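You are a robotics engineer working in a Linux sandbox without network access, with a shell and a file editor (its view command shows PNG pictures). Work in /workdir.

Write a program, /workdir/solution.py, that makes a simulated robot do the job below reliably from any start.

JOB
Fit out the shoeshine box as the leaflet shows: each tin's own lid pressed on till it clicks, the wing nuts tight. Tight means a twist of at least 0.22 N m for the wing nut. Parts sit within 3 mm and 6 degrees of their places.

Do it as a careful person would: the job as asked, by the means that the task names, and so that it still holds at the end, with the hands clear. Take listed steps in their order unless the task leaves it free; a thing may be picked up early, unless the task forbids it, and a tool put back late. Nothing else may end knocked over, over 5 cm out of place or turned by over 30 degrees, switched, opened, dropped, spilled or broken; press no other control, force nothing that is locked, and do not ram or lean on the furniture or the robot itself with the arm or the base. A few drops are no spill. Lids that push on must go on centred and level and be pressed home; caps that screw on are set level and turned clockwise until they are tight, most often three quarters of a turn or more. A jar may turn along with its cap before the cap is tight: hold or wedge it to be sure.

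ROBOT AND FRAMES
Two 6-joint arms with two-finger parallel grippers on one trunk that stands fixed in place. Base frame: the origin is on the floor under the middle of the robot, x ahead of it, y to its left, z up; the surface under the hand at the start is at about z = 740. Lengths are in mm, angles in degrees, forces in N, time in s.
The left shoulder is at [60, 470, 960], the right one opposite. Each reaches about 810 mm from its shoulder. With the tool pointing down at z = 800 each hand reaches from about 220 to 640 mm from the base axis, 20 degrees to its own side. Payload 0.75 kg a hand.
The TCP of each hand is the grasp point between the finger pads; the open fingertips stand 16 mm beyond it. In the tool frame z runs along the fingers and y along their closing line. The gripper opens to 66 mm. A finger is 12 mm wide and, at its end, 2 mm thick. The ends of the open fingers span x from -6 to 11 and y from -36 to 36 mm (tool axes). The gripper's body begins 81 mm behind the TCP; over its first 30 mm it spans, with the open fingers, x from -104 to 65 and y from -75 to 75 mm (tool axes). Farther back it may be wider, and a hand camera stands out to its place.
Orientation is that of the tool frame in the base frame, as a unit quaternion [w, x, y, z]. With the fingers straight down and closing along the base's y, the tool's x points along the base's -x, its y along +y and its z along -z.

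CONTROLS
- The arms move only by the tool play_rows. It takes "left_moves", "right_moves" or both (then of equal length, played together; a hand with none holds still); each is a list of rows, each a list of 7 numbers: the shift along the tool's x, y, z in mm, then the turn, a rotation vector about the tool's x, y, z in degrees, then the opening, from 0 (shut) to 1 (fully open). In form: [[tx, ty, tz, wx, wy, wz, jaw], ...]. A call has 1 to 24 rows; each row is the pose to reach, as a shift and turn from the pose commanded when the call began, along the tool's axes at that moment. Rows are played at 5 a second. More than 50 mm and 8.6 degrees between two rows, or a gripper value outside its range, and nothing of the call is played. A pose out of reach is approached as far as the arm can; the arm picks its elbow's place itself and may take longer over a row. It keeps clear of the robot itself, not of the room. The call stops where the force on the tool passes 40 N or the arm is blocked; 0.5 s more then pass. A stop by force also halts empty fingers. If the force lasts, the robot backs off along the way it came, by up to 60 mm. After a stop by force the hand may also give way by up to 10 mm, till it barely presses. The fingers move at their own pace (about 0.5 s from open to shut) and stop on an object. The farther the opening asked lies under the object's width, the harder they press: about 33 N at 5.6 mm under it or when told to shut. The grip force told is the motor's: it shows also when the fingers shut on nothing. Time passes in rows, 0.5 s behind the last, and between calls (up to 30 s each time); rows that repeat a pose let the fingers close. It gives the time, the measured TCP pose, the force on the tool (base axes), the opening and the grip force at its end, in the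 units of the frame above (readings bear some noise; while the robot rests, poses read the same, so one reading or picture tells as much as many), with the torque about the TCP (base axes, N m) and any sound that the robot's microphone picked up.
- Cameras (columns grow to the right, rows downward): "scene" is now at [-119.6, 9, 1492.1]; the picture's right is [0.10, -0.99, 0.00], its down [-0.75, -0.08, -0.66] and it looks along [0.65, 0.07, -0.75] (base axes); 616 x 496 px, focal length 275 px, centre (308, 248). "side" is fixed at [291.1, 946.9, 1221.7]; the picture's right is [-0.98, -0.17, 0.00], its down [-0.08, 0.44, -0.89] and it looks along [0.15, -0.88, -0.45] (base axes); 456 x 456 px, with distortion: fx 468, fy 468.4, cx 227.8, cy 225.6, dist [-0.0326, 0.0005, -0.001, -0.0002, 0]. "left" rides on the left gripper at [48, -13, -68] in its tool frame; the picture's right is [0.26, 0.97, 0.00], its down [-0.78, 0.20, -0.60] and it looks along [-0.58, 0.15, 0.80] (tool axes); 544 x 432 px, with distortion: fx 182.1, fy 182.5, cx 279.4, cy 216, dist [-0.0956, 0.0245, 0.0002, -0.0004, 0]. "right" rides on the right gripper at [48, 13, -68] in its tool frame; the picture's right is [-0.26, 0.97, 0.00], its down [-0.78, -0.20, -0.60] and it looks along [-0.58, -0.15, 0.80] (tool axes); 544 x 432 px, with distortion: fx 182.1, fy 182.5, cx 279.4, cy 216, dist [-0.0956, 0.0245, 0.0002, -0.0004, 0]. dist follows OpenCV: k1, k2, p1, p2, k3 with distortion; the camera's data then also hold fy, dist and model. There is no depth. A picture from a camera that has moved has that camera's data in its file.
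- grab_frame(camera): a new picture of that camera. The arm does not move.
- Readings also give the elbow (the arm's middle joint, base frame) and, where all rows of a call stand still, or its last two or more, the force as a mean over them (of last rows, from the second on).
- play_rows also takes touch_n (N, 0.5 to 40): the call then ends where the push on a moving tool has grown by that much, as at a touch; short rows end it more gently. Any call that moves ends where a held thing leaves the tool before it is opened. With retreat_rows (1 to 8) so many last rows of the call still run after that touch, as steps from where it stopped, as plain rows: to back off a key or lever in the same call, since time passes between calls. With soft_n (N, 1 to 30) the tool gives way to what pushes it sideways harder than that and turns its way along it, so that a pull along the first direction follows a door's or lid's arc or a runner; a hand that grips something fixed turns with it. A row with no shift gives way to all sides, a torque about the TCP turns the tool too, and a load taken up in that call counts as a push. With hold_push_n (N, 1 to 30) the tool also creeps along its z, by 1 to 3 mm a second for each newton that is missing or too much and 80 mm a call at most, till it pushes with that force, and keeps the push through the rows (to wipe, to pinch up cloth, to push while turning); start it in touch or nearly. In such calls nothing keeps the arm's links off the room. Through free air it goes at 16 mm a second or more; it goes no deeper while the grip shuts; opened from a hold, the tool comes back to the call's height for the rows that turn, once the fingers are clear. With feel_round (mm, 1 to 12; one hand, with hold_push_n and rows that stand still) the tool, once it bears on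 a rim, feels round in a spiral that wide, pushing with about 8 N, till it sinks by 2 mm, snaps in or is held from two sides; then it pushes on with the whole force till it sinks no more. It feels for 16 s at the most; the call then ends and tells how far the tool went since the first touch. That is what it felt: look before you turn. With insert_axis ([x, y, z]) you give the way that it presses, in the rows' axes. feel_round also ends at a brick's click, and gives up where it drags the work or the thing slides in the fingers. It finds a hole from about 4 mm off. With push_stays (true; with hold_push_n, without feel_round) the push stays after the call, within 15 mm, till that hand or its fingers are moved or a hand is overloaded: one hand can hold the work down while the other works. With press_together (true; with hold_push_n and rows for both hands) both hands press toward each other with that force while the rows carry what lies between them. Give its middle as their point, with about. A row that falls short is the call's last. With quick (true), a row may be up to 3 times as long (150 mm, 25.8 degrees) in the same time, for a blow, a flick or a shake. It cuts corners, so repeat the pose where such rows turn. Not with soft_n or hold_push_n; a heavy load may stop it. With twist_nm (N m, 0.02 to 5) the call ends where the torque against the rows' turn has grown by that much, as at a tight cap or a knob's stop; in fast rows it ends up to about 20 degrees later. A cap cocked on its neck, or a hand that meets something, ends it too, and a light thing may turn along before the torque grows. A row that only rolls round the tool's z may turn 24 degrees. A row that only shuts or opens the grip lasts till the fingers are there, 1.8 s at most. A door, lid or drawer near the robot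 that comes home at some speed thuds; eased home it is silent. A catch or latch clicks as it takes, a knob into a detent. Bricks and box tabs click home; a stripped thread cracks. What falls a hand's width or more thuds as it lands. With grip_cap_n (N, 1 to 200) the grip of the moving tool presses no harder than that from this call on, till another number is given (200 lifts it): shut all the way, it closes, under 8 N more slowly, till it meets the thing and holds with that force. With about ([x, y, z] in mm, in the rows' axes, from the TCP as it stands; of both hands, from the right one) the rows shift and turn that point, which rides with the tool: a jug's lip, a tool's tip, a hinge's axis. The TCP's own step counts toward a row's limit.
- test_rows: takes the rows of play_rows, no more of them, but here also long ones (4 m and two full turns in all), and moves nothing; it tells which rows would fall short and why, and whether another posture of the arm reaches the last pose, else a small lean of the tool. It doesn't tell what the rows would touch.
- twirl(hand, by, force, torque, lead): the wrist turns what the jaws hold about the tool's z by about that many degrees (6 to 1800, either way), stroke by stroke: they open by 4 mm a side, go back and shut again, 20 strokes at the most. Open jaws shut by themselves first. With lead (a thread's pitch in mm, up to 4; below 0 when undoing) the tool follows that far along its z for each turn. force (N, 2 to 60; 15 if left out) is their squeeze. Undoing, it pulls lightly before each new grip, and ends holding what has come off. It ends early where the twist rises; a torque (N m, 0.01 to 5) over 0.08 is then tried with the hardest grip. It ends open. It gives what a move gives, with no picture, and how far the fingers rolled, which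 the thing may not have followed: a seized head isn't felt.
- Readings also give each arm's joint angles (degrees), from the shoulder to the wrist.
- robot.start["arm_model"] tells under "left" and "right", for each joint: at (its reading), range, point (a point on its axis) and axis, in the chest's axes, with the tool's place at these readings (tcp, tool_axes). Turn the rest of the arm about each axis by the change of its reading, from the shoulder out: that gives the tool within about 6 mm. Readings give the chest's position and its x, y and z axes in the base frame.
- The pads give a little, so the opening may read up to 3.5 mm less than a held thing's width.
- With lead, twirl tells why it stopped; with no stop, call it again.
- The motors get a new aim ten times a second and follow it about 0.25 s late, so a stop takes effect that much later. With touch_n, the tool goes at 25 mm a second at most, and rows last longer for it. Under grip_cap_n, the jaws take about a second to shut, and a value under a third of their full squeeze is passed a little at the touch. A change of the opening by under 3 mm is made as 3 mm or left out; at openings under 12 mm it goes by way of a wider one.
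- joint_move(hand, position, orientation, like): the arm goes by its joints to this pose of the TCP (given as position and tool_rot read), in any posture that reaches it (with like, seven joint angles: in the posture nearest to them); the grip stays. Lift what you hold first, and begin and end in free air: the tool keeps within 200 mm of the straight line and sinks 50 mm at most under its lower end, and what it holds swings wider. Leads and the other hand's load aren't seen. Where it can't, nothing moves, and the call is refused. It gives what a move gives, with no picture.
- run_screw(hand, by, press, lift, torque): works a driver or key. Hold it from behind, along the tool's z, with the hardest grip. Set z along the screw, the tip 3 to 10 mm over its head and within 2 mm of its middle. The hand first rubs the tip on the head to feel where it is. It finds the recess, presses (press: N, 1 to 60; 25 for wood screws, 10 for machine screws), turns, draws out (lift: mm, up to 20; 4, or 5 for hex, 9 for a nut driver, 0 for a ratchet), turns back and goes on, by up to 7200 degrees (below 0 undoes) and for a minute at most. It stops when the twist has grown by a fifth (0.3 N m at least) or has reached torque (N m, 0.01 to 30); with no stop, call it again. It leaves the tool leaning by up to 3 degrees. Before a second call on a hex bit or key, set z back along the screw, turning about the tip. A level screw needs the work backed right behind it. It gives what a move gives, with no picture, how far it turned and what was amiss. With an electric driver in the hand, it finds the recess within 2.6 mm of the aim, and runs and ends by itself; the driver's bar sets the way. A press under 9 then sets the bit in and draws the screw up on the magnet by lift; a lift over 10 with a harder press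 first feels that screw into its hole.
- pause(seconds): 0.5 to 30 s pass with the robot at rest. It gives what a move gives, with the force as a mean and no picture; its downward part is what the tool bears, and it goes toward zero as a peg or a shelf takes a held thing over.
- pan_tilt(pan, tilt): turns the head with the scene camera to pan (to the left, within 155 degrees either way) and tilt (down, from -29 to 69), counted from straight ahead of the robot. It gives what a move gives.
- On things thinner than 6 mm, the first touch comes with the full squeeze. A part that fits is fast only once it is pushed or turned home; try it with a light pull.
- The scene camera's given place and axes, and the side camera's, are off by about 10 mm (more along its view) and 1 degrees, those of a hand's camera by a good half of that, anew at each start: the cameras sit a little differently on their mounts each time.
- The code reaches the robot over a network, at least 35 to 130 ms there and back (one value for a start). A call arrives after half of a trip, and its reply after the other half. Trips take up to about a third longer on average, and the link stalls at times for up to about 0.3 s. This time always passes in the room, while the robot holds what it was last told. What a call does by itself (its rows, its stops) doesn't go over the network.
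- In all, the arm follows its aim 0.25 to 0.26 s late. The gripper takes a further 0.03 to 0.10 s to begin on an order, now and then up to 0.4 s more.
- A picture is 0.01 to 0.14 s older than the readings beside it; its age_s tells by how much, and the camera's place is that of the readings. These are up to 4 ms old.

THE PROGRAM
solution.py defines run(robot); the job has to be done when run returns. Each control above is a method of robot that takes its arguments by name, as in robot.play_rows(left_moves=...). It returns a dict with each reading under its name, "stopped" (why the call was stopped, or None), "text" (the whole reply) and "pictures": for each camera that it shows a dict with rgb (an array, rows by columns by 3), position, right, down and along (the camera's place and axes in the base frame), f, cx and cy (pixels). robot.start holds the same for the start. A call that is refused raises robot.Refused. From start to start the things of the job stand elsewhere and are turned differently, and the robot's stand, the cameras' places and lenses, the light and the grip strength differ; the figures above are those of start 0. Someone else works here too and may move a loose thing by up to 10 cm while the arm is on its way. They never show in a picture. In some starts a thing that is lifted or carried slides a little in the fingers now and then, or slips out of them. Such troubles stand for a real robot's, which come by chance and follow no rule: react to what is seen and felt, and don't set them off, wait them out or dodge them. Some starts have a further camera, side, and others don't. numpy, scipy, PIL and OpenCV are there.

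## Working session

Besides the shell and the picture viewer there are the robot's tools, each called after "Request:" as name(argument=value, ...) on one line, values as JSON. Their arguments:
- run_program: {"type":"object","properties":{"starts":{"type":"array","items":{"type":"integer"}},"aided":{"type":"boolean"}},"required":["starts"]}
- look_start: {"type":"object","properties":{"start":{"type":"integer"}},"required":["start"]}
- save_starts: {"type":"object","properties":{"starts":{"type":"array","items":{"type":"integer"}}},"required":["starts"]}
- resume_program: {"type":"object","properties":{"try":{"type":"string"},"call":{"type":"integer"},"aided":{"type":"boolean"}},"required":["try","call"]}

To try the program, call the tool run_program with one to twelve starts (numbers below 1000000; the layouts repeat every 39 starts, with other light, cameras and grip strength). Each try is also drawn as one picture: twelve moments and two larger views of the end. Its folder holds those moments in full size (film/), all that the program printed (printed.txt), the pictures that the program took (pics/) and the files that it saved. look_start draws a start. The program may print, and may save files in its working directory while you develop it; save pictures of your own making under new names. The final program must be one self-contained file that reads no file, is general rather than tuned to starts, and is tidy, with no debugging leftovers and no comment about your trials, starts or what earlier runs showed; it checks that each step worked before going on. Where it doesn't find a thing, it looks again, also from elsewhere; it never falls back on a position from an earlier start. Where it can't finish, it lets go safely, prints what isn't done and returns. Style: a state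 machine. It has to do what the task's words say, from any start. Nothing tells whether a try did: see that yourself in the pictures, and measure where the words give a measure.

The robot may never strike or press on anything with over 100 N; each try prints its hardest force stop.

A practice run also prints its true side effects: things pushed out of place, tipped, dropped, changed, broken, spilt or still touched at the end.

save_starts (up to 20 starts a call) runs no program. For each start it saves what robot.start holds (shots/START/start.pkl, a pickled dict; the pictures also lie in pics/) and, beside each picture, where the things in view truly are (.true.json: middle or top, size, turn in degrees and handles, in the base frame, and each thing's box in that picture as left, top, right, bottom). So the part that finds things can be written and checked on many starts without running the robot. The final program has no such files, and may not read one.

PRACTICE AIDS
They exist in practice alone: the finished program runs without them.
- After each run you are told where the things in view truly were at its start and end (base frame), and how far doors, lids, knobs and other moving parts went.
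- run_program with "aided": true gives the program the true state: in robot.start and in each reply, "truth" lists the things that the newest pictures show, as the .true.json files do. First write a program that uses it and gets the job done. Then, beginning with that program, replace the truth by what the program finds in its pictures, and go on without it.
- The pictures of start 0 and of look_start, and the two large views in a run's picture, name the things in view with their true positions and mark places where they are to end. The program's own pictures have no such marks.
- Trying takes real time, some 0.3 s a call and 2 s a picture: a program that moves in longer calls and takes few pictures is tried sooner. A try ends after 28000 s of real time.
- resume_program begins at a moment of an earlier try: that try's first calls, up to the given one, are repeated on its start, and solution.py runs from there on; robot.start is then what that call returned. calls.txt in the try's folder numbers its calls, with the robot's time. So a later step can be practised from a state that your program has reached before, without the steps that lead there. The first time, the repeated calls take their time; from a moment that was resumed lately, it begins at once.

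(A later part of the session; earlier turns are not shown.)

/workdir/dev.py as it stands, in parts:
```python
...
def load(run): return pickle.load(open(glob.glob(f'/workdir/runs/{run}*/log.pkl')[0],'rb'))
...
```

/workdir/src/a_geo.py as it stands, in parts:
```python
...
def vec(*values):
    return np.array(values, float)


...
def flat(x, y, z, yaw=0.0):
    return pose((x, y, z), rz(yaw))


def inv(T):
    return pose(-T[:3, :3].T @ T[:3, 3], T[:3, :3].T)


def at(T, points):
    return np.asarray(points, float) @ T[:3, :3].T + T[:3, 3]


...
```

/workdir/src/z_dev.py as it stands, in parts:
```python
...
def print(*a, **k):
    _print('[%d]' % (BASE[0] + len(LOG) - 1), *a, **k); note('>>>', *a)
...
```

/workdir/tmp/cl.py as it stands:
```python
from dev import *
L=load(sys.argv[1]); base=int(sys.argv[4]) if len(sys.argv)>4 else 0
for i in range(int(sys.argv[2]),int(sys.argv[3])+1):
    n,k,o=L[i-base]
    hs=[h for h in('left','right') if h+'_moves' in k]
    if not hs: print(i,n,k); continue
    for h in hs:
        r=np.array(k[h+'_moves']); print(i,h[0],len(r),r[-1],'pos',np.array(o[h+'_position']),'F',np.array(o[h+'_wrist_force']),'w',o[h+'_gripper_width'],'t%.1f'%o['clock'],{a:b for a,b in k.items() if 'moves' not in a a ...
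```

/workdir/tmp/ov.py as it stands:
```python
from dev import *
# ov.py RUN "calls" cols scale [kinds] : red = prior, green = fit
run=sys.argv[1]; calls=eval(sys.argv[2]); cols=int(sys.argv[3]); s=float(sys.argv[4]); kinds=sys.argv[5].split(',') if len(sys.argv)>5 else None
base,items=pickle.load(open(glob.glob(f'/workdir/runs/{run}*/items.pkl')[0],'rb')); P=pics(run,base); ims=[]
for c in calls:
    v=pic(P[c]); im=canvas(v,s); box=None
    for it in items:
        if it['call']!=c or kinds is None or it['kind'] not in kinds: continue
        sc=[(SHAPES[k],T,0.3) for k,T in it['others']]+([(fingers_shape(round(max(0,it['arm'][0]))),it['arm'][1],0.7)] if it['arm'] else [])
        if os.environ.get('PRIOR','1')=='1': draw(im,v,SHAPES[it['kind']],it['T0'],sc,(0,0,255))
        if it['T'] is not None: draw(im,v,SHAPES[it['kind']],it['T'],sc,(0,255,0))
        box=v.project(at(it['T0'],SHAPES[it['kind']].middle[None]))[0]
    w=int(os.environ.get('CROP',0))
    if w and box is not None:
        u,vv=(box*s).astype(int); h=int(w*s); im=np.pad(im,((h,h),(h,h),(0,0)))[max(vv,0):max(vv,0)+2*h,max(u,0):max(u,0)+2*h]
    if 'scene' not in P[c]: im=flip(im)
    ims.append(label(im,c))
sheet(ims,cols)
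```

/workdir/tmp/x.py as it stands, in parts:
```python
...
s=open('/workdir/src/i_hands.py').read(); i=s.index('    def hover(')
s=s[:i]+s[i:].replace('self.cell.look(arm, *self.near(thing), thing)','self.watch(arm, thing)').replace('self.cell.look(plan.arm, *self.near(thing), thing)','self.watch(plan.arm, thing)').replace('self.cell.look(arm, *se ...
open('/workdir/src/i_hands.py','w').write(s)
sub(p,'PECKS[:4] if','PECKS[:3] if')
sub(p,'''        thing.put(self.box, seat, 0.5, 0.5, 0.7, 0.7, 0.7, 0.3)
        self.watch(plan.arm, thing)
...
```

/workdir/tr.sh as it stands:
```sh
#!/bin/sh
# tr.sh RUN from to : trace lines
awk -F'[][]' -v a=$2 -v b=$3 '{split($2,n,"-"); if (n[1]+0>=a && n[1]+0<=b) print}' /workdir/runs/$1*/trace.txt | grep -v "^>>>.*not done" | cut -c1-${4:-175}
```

View /workdir/tmp/b.png

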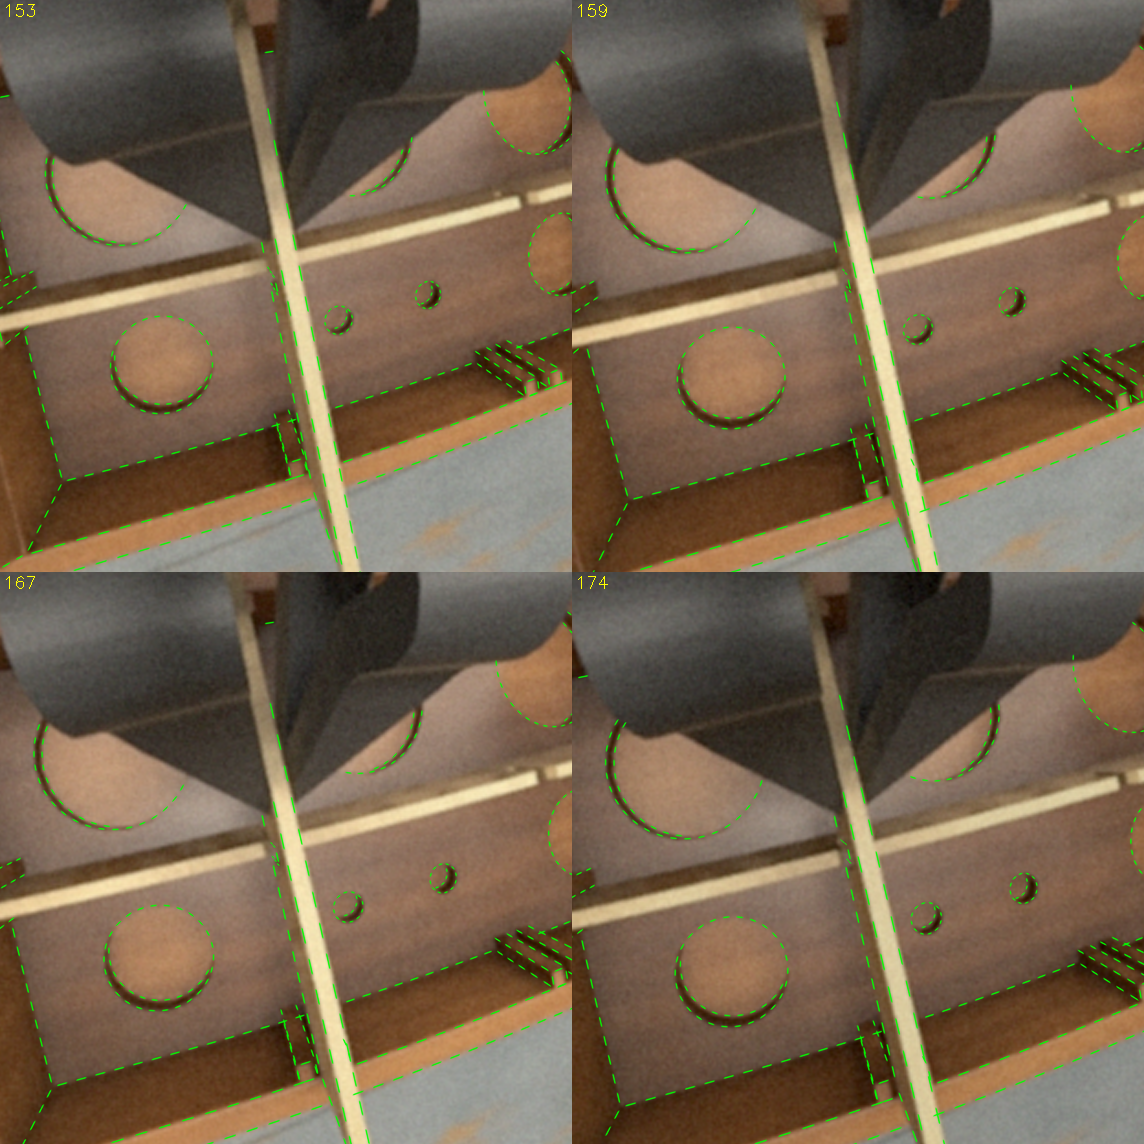

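```bash
cd /workdir && cat > tmp/x3.py <<'E'
from dev import *
def tpose(t): return flat(t['centre'][0], t['centre'][1], t['foot_top_z'][0], t['yaw'])
for run,calls in (('038_start134',range(149,204)),('038_start137',range(117,146)),('038_start141',range(111,186)),('038_start140',range(135,168))):
    log=load(run); base,items=pickle.load(open(glob.glob(f'runs/{run}/items.pkl')[0],'rb')); print(run)
    for c in calls:
        n,k,o=log[c]
        if n!='grab_frame' or k['camera']=='scene': continue
        T=o.get('truth',[]); b=[t for t in T if 'box' in t['name']]; s=[t for t in T if 'short' in t['name'] and t['centre'][2]>780]
        I={i['kind']:i for i in items if i['call']==c and i['T'] is not None}
        if b and s and 'short' in I and 'box' in I:
            e=inv(I['box']['T'])@I['short']['T']
            if e[2,3]<53: print(c,'true',at(inv(tpose(b[0])),vec(*s[0]['centre'])).round(1),s[0]['tilt'],'est',at(e,(0,0,18)).round(1),'pitch %.1f'%math.degrees(e[2,0]*np.sign(e[1,0])))
E
./py tmp/x3.py
```

```text
038_start134
153 true [47.   2.1 65. ] 2 est [47.6  2.7 67.3] pitch -0.3
159 true [47.1  1.1 56. ] 5 est [46.4  0.3 58.5] pitch 3.1
167 true [47.   2.1 56. ] 5 est [46.7  0.9 58.4] pitch 1.7
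169 true [45.8  4.  68. ] 5 est [46.3  2.5 70.4] pitch 2.1
174 true [47.1  1.1 54. ] 6 est [46.9 -1.6 56.2] pitch 3.5
186 true [49.1  1.3 60. ] 1 est [49.2 -1.1 63.4] pitch 0.6
194 true [45.9  3.  54. ] 7 est [46.4 -2.2 55.2] pitch 5.3
196 true [45.9  3.  68. ] 7 est [45.8 -2.3 70.1] pitch 7.1
201 true [46.8  4.1 55. ] 7 est [47.5 -0.8 57.5] pitch 7.7
203 true [46.9  3.1 68. ] 7 est [47.  -1.1 70.8] pitch 7.4
038_start137
121 true [-47.3   0.5  64. ] 3 est [-47.1   0.9  67.2] pitch 0.1
127 true [-46.6   3.4  56. ] 5 est [-45.6   2.   59.4] pitch 2.5
129 true [-43.9   1.7  64. ] 4 est [-43.3   0.8  67.4] pitch 1.8
137 true [-47.1   1.4  54. ] 6 est [-46.8  -1.2  57.6] pitch 4.8
139 true [-45.8   2.2  66. ] 6 est [-45.8  -0.6  69.3] pitch 4.3
144 true [-47.3   4.6  54. ] 6 est [-46.6  -1.9  59.2] pitch 6.4
038_start141
117 true [45.1 -0.9 62. ] 1 est [44.1 -0.9 64.8] pitch 0.8
125 true [46.2 -0.  51. ] 2 est [46.8  0.4 54. ] pitch -0.5
129 true [47.1 -1.1 64. ] 1 est [46.6 -0.5 67.8] pitch 0.8
135 true [47.1 -1.1 50. ] 1 est [46.7 -1.2 54.4] pitch -0.1
139 true [46.1 -0.2 63. ] 1 est [46.  -1.6 68. ] pitch 1.4
146 true [46.2  0.8 48. ] 1 est [46.7  0.1 52.6] pitch -0.6
160 true [46.2  1.8 61. ] 2 est [46.5 -1.5 66.8] pitch 0.6
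165 true [47.2  0.7 49. ] 3 est [46.7 -0.8 55.2] pitch -0.8
169 true [48.2  0.6 64. ] 0 est [47.7 -2.9 70.2] pitch 1.1
177 true [47.3  2.7 49. ] 10 est [46.9 -3.3 56.4] pitch 7.1
179 true [46.4  3.8 56. ] 11 est [45.8 -1.7 63.5] pitch 7.9
184 true [48.4  4.6 49. ] 10 est [48.  -1.2 60.5] pitch 0.1
038_start140
141 true [45.3 -0.8 64. ] 1 est [45.  -1.1 66.3] pitch 0.4
149 true [46.6 -0.1 54. ] 1 est [46.7  0.4 55.7] pitch -0.6
157 true [47.8  0.7 50. ] 1 est [46.7  0.8 53.1] pitch -0.2
161 true [48.5 -0.6 67. ] 1 est [48.4  0.3 70. ] pitch 0.4
166 true [46.8 -3.2 56. ] 5 est [46.8 -1.2 58.3] pitch -2.8
```

```bash
cd /workdir && echo 135; ./tr.sh 038_start135 466 476 130; ./tr.sh 038_start135 679 692 130;  ./tr.sh 038_start135 855 892 130 | grep -v "^\[8[78].*look"; echo 139; ./tr.sh 038_start139 62 86 170; grep "==\|>>>" runs/038_start139/trace.txt | cut -c1-150 | grep "MOVE_BOX" | head -3
```

```text
135
== [467-467] t724 cpu0 PLAN -> APPROACH blue-capped bottle at (558.9 194.0 740.0) -> box left cost 0.2 lean 10 drop 0
[469]   look l box 0.78/149 bottle 0.84/64 d (-0.4 -0.6 0.0 0.0 0.0 -0.0)  w47.8
== [467-469] t729 cpu0 APPROACH -> PICK 
[471]   look l bottle 0.85/68 d (-0.1 0.0 0.0 0.0 0.0 -0.0)  w47.8
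[475]    !! play_rows stopped in row 6 (left hand): the held thing left the tool; the commanded pose is now the measured one ['sto
== [469-475] t737 cpu0 PICK -> RECOVER 
== [475-475] t737 cpu0 RECOVER -> LOOK_OVER 
== [475-477] t742 cpu0 LOOK_OVER -> PLAN 
[679]   look l nut 0.93/51 d (0.1 0.2 0.0 0.0 0.0 -0.1)  w30.8
== [679-681] t1026 cpu0 LOOK_OVER -> PLAN 
== [681-681] t1026 cpu0 PLAN -> APPROACH wing nut at (426.2 405.9 740.0) -> box left cost 1.8 lean 0 drop 0
[683]   look l nut 0.88/49 d (0.0 0.1 0.0 -0.0 0.0 0.1)  w30.8
== [681-683] t1030 cpu0 APPROACH -> PICK 
[685]   look l nut 0.85/55 d (-0.1 0.2 0.0 -0.0 0.0 -0.0)  w30.8
[688]    !! play_rows stopped in row 6 (left hand): the held thing left the tool; the commanded pose is now the measured one ['sto
== [683-688] t1037 cpu0 PICK -> RECOVER 
== [688-688] t1037 cpu0 RECOVER -> LOOK_OVER 
[690]   refind [('wing nut', '(443.7 393.7)')]
== [688-690] t1040 cpu1 LOOK_OVER -> PLAN 
== [690-690] t1040 cpu0 PLAN -> APPROACH wing nut at (443.7 393.7 740.0) -> box left cost 1.8 lean 0 drop 0
[692]   look l nut 0.35/49 d (0.0 0.0 0.0 0.0 0.0 0.0)  w30.0
[692]   refind [('wing nut', '(480.7 442.5)')]
== [690-693] t1047 cpu1 APPROACH -> PLAN 
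== [856-856] t1299 cpu6 PLAN -> APPROACH wing nut at (443.0 392.6 740.0) -> (305.0 -180.0 740.0) left cost 3.9 lean 40 drop 0
[859]   look l nut 0.48/49W d (0.0 0.0 0.0 0.0 0.0 0.0)  w31.0
[859]   refind [('wing nut', '(439.9 399.9)')]
== [856-860] t1314 cpu1 APPROACH -> PLAN 
== [860-860] t1314 cpu4 PLAN -> APPROACH wing nut at (439.9 399.9 740.0) -> (305.0 -180.0 740.0) left cost 3.9 lean 40 drop 0
[862]   look l nut 0.49/33 d (0.0 0.0 0.0 0.0 0.0 0.0)  w31.0
[862]   refind [('wing nut', '(439.8 391.5)')]
== [860-862] t1323 cpu1 APPROACH -> PICK 
[864]   look l nut 0.33/54 d (0.0 0.0 0.0 0.0 0.0 0.0)  w31.0
== [862-866] t1328 cpu0 PICK -> RECOVER 
== [866-868] t1332 cpu0 RECOVER -> LOOK_OVER 
== [868-870] t1335 cpu0 LOOK_OVER -> PLAN 
== [870-870] t1335 cpu5 PLAN -> APPROACH wing nut at (439.8 391.5 740.0) -> (305.0 -180.0 740.0) left cost 3.9 lean 40 drop 0
[872]   refind [('wing nut', '(462.7 378.0)')]
== [870-873] t1347 cpu1 APPROACH -> PLAN 
== [873-873] t1347 cpu4 PLAN -> APPROACH wing nut at (462.7 378.0 740.0) -> (305.0 -180.0 740.0) left cost 3.9 lean 40 drop 0
== [873-876] t1356 cpu0 APPROACH -> PLAN 
== [876-876] t1356 cpu4 PLAN -> APPROACH wing nut at (449.5 361.5 740.0) -> (305.0 -180.0 740.0) left cost 4.1 lean 40 drop 0
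[878]   refind [('wing nut', '(448.8 389.3)')]
== [876-879] t1364 cpu1 APPROACH -> PLAN 
== [879-879] t1364 cpu5 PLAN -> APPROACH wing nut at (448.8 389.3 740.0) -> (305.0 -180.0 740.0) left cost 3.9 lean 40 drop 0
[881]   refind [('wing nut', '(468.6 377.6)')]
== [879-882] t1375 cpu1 APPROACH -> PLAN 
== [882-882] t1375 cpu4 PLAN -> APPROACH wing nut at (468.6 377.6 740.0) -> (305.0 -180.0 740.0) left cost 4.5 lean 40 drop 0
[884]   refind [('wing nut', '(447.2 365.2)')]
== [882-885] t1385 cpu1 APPROACH -> PLAN 
== [885-885] t1385 cpu4 PLAN -> APPROACH wing nut at (447.2 365.2 740.0) -> (305.0 -180.0 740.0) left cost 3.9 lean 40 drop 0
[887]   refind [('wing nut', '(449.0 388.7)')]
== [885-888] t1394 cpu1 APPROACH -> PLAN 
== [888-888] t1394 cpu0 PLAN -> FINISH 
== [888-889] t1398 cpu0 FINISH -> DONE 
139
[63]   look l box 0.83/114 bar 0.92/107 d (0.2 0.1 0.0 -0.0 -0.0 -0.0)  w65.9
[65]   look l bar 0.88/109 d (0.1 0.0 0.0 -0.0 -0.0 0.0)  w65.9
[70]   look l bar 0.31/106 d (0.0 0.0 0.0 0.0 0.0 0.0)  w54.0
== [63-70] t121 cpu0 PICK -> SET_DOWN 
[71]    !! play_rows stopped in row 1 (left hand): the held thing left the tool; the commanded pose is now the measured one ['stopped in row 1 (left hand): the held thing
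== [70-71] t123 cpu0 SET_DOWN -> RECOVER (306.7 98.9 770.0) true in box (-81.6 -217.3 0.0) tilt 0
== [71-71] t123 cpu0 RECOVER -> LOOK_OVER 
[73]   refind [('footrest bar', '(294.7 99.4)')]
== [71-73] t128 cpu1 LOOK_OVER -> PLAN 
== [73-73] t128 cpu1 PLAN -> MOVE_BOX (514.5 23.9) -88 -> (440.0 60.0) -95 pull 1
[75]   look l box 0.77/426 d (-0.2 -0.1 -0.0 0.0 -0.0 0.0)  w30.0
[77]   look l box 0.78/444 d (-0.2 -0.2 -0.0 0.0 -0.0 0.0)  w30.0
[82]   look r box 0.79/499 d (0.1 -0.1 -0.0 0.0 0.0 -0.0)  w30.6
[84]   look r box 0.78/477 d (0.1 -0.0 -0.0 -0.0 0.0 0.0)  w30.6
== [73-95] t157 cpu1 MOVE_BOX -> LOOK_OVER (439.4 62.3) -95.1 true [440.0, 66.0, 815.0] yaw -95.0 tilt 0
== [73-73] t128 cpu1 PLAN -> MOVE_BOX (514.5 23.9) -88 -> (440.0 60.0) -95 pull 1
== [73-95] t157 cpu1 MOVE_BOX -> LOOK_OVER (439.4 62.3) -95.1 true [440.0, 66.0, 815.0] yaw -95.0 tilt 0
== [195-195] t313 cpu0 PLAN -> MOVE_BOX (420.3 49.4) -99 -> (440.0 10.0) -90 pull 1
```

```bash
cd /workdir && echo 138; ./tr.sh 038_start138 578 586 330; echo 142;  ./tr.sh 038_start142 218 224 330; echo 140; grep "==\|>>>\|tighten" runs/038_start140/trace.txt | cut -c1-150 | grep -B12 -m1 ">>> MOVE_BOX"; echo 143; ./tr.sh 038_start143 296 324 150
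```

```text
138
[582]   look l bar 0.48/105W d (0.0 0.0 0.0 0.0 0.0 0.0)  w54.1
[583]    !! play_rows stopped in row 1 (left hand): the held thing left the tool; the commanded pose is now the measured one ['stopped in row 1 (left hand): the held thing left the tool; the commanded pose is now the measured one']
== [582-583] t865 cpu0 INSERT -> RECOVER 
== [583-583] t865 cpu0 RECOVER -> LOOK_OVER 
[585]   refind [('footrest bar', '(595.2 479.8)')]
== [583-585] t869 cpu1 LOOK_OVER -> PLAN 
== [585-585] t869 cpu0 PLAN -> APPROACH footrest bar at (595.2 479.8 740.0) -> box left cost 0.1 lean 5 drop 0
== [585-587] t874 cpu0 APPROACH -> PICK 
142
[221]   look l tin 0.69/93 d (-0.2 0.3 0.4 -0.2 0.4 -0.0)  w53.4
[222]    !! play_rows stopped in row 5 (left hand): the held thing left the tool; the commanded pose is now the measured one ['stopped in row 5 (left hand): the held thing left the tool; the commanded pose is now the measured one']
== [221-222] t367 cpu0 INSERT -> RECOVER 
== [222-222] t367 cpu0 RECOVER -> LOOK_OVER 
[224]   refind [('black tin', '(560.2 394.8)')]
== [222-224] t371 cpu0 LOOK_OVER -> PLAN 
== [224-224] t371 cpu5 PLAN -> APPROACH black tin at (560.2 394.8 740.0) -> box left cost 15.3 lean 35 drop 18
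== [224-226] t381 cpu0 APPROACH -> PICK 
140
== [854-860] t1339 cpu0 PICK -> SET_DOWN 
== [860-869] t1350 cpu0 SET_DOWN -> LOOK_OVER (262.6 -14.9 740.0) 
== [869-872] t1357 cpu0 LOOK_OVER -> PLAN 
== [872-872] t1357 cpu0 PLAN -> APPROACH wing nut at (262.6 -14.9 740.0) -> box left cost 4.8 lean 0 drop 0
== [872-875] t1365 cpu0 APPROACH -> PICK 
== [875-881] t1371 cpu0 PICK -> INSERT 
== [881-900] t1398 cpu1 INSERT -> VERIFY 
== [900-900] t1398 cpu0 VERIFY -> SCREW (0.1 5.9 0.1) 
[992]   tighten idle -0.05 from -0.03 to -0.50 in -12 deg True
== [900-996] t1560 cpu4 SCREW -> LOOK_OVER (420.6 212.3 878.1) 
== [996-998] t1565 cpu0 LOOK_OVER -> PLAN 
== [998-998] t1565 cpu0 PLAN -> MOVE_BOX (441.4 65.8) 98 -> (420.0 0.0) 90 pull 1
>>> MOVE_BOX: the left hand has no proper hold
143
[299]   look l lid 0.81/99 d (-0.7 1.4 0.0 0.4 0.1 0.0)  w56.4
[302]   look l box 0.80/215 lid 0.82/99 d (-0.0 0.0 -0.1 -0.1 0.2 -0.0) seat (-0.2 2.5 46.3) tilt 0.3 w56.4
[304]   look l box 0.79/188 lid 0.87/99 d (-0.0 0.0 -0.0 -0.1 -0.0 -0.0) seat (-0.6 -0.7 19.8) tilt 0.3 w56.4
[306]   look l box 0.77/152 lid 0.84/99 d (-0.0 -0.0 0.0 -0.1 -0.0 0.0) seat (-0.8 0.1 10.6) tilt 0.2 w56.4
== [299-315] t517 cpu1 INSERT -> VERIFY 
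[316]   look l box 0.76/285 d (-0.0 -0.1 0.0 -0.0 -0.0 0.0)  w60.5
[319]   look l box 0.83/358 d (0.3 0.0 0.0 0.0 0.0 0.0)  w65.4
[321]   look l box 0.75/352 d (0.2 0.4 -0.0 0.0 -0.0 0.0)  w65.4
[321]   verify lid 0.71 0.91 0.66 0.75 0.67 0.75 d False
== [315-321] t531 cpu2 VERIFY -> RECOVER 
== [321-321] t531 cpu0 RECOVER -> LOOK_OVER 
[323]   refind [('black lid', False)]
== [321-323] t537 cpu1 LOOK_OVER -> PLAN missing ['black lid']
== [323-323] t537 cpu0 PLAN -> SEARCH 
== [323-342] t567 cpu4 SEARCH -> RECOVER missing ['black lid']
```

```bash
cd /workdir && PRIOR=0 CROP=90 ./py tmp/ov.py 038_start143 "[306,316,319,321]" 4 1.9 lid; ./tr.sh 038_start139 148 182 140 | grep -v "APPROACH\|LOOK_OVER"; ./py tmp/cl.py 038_start143 306 316 | cut -c1-170
```

```text
[148]   look r box 0.82/480 short 0.90/63 d (-0.3 -0.0 0.3 0.0 0.1 0.0) seat (0.3 -1.7 53.2) tilt 0.6 w2.9
[150]   look r box 0.82/478 short 0.93/62 d (-0.0 -0.0 0.2 -0.0 0.3 -0.0) seat (2.4 2.6 46.5) tilt 0.6 w2.9
[152]   look r box 0.82/460 short 0.89/63 d (-0.2 0.0 0.2 0.0 -0.3 0.0) seat (0.7 -0.4 35.5) tilt 0.4 w2.9
[160]   look r box 0.82/460 short 0.90/62 d (-0.1 -0.0 0.1 0.0 0.5 0.2) seat (-0.6 1.5 26.8) tilt 0.6 w2.9
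[162]   look r box 0.80/392 short 0.94/58 d (-0.2 0.0 0.3 0.1 -0.5 0.2) seat (0.8 1.2 5.0) tilt 0.5 w2.9
[164]   look r box 0.72/429W short 0.88/60 d (0.2 0.1 -0.4 -0.1 -0.9 -0.3) seat (1.5 1.1 15.5) tilt 1.7 w2.9
[165]    !! play_rows stopped in row 4 (right hand): the force on the tool passed its limit at 40 N (the readings are from after the stop); 
[167]    !! play_rows stopped in row 5 (right hand): the force on the tool passed its limit at 40 N (the readings are from after the stop); 
[170]    !! play_rows stopped in row 4 (right hand): the force on the tool passed its limit at 40 N (the readings are from after the stop); 
[171]   look r box 0.78/444W short 0.91/60 d (-0.1 -0.1 -0.5 -0.1 -0.7 0.1) seat (2.2 1.1 16.4) tilt 1.4 w2.9
[173]   look r box 0.59/382 short 0.94/56 d (-0.1 0.2 0.6 0.2 0.0 0.3) seat (1.3 0.9 2.6) tilt 1.6 w3.0
[175]   look r box 0.59/385 short 0.96/55 d (-0.2 0.1 0.4 0.1 0.0 0.1) seat (1.8 1.0 2.9) tilt 1.6 w3.0
[176]   look l box 0.75/370 short 0.67/45 d (-0.4 0.2 2.0 0.0 1.4 -0.0) seat (2.1 0.7 5.0) tilt 1.3 w65.9
[178]   look r box 0.26/443 short 0.92/59 d (-0.1 -0.2 -0.1 -0.2 -0.2 -0.5) seat (1.2 0.7 31.7) tilt 1.3 w2.9
[179]   look l box 0.40/370W short 0.62/60 d (0.0 0.0 0.0 0.0 0.0 0.0) seat (1.2 0.7 31.7) tilt 1.3 w65.9
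306 grab_frame {'camera': 'left'}
307 l 1 [ 0.41 -0.3   0.12  0.11  0.11  0.09  0.  ] pos [361.3 116.  788.1] F [-3.3  4.2  2.1] w 56.4 t509.1   
308 l 1 [-1.71 -0.07 -9.08  0.93  0.03 -0.18  0.  ] pos [361.1 115.8 787.2] F [  5.  -10.   -4.1] w 56.4 t509.9   
309 l 1 [-0.19  0.24 -0.56  0.04 -0.02 -0.04  0.  ] pos [361.  115.7 787.7] F [ 4.8 -6.3 -5. ] w 56.4 t510.8   
310 l 1 [-0.13  0.15 -0.51  0.06 -0.06 -0.05  0.  ] pos [361.  116.  787.9] F [ 4.  -5.6 -3.9] w 56.4 t511.6   
311 l 1 [-0.56  1.22 -0.27 -0.29 -0.2   0.01  0.  ] pos [360.5 116.6 789. ] F [ 5.1 -6.8 -5.3] w 56.4 t512.5   
312 l 2 [ 4.8  -0.95 11.28 -0.47 -0.02  0.51  0.  ] pos [361.4 115.3 787.4] F [-3.7  5.7  1.5] w 56.4 t513.5   
313 l 1 [-0.28  0.54 -0.   -0.15 -0.08  0.05  0.  ] pos [361.5 115.1 787.4] F [-1.9  3.3  1.4] w 56.4 t514.3   
314 l 1 [-0.05  0.1  -0.   -0.03 -0.01  0.01  0.92] pos [361.3 114.9 787.3] F [-3.2  4.2  2. ] w 60.5 t515.4   
315 l 6 [-18.28  -3.65 -55.52   1.26   0.57  -0.49   0.92] pos [361.6 114.1 832.1] F [ 1.  -1.1 -4.5] w 60.5 t517.2   
316 grab_frame {'camera': 'left'}
```

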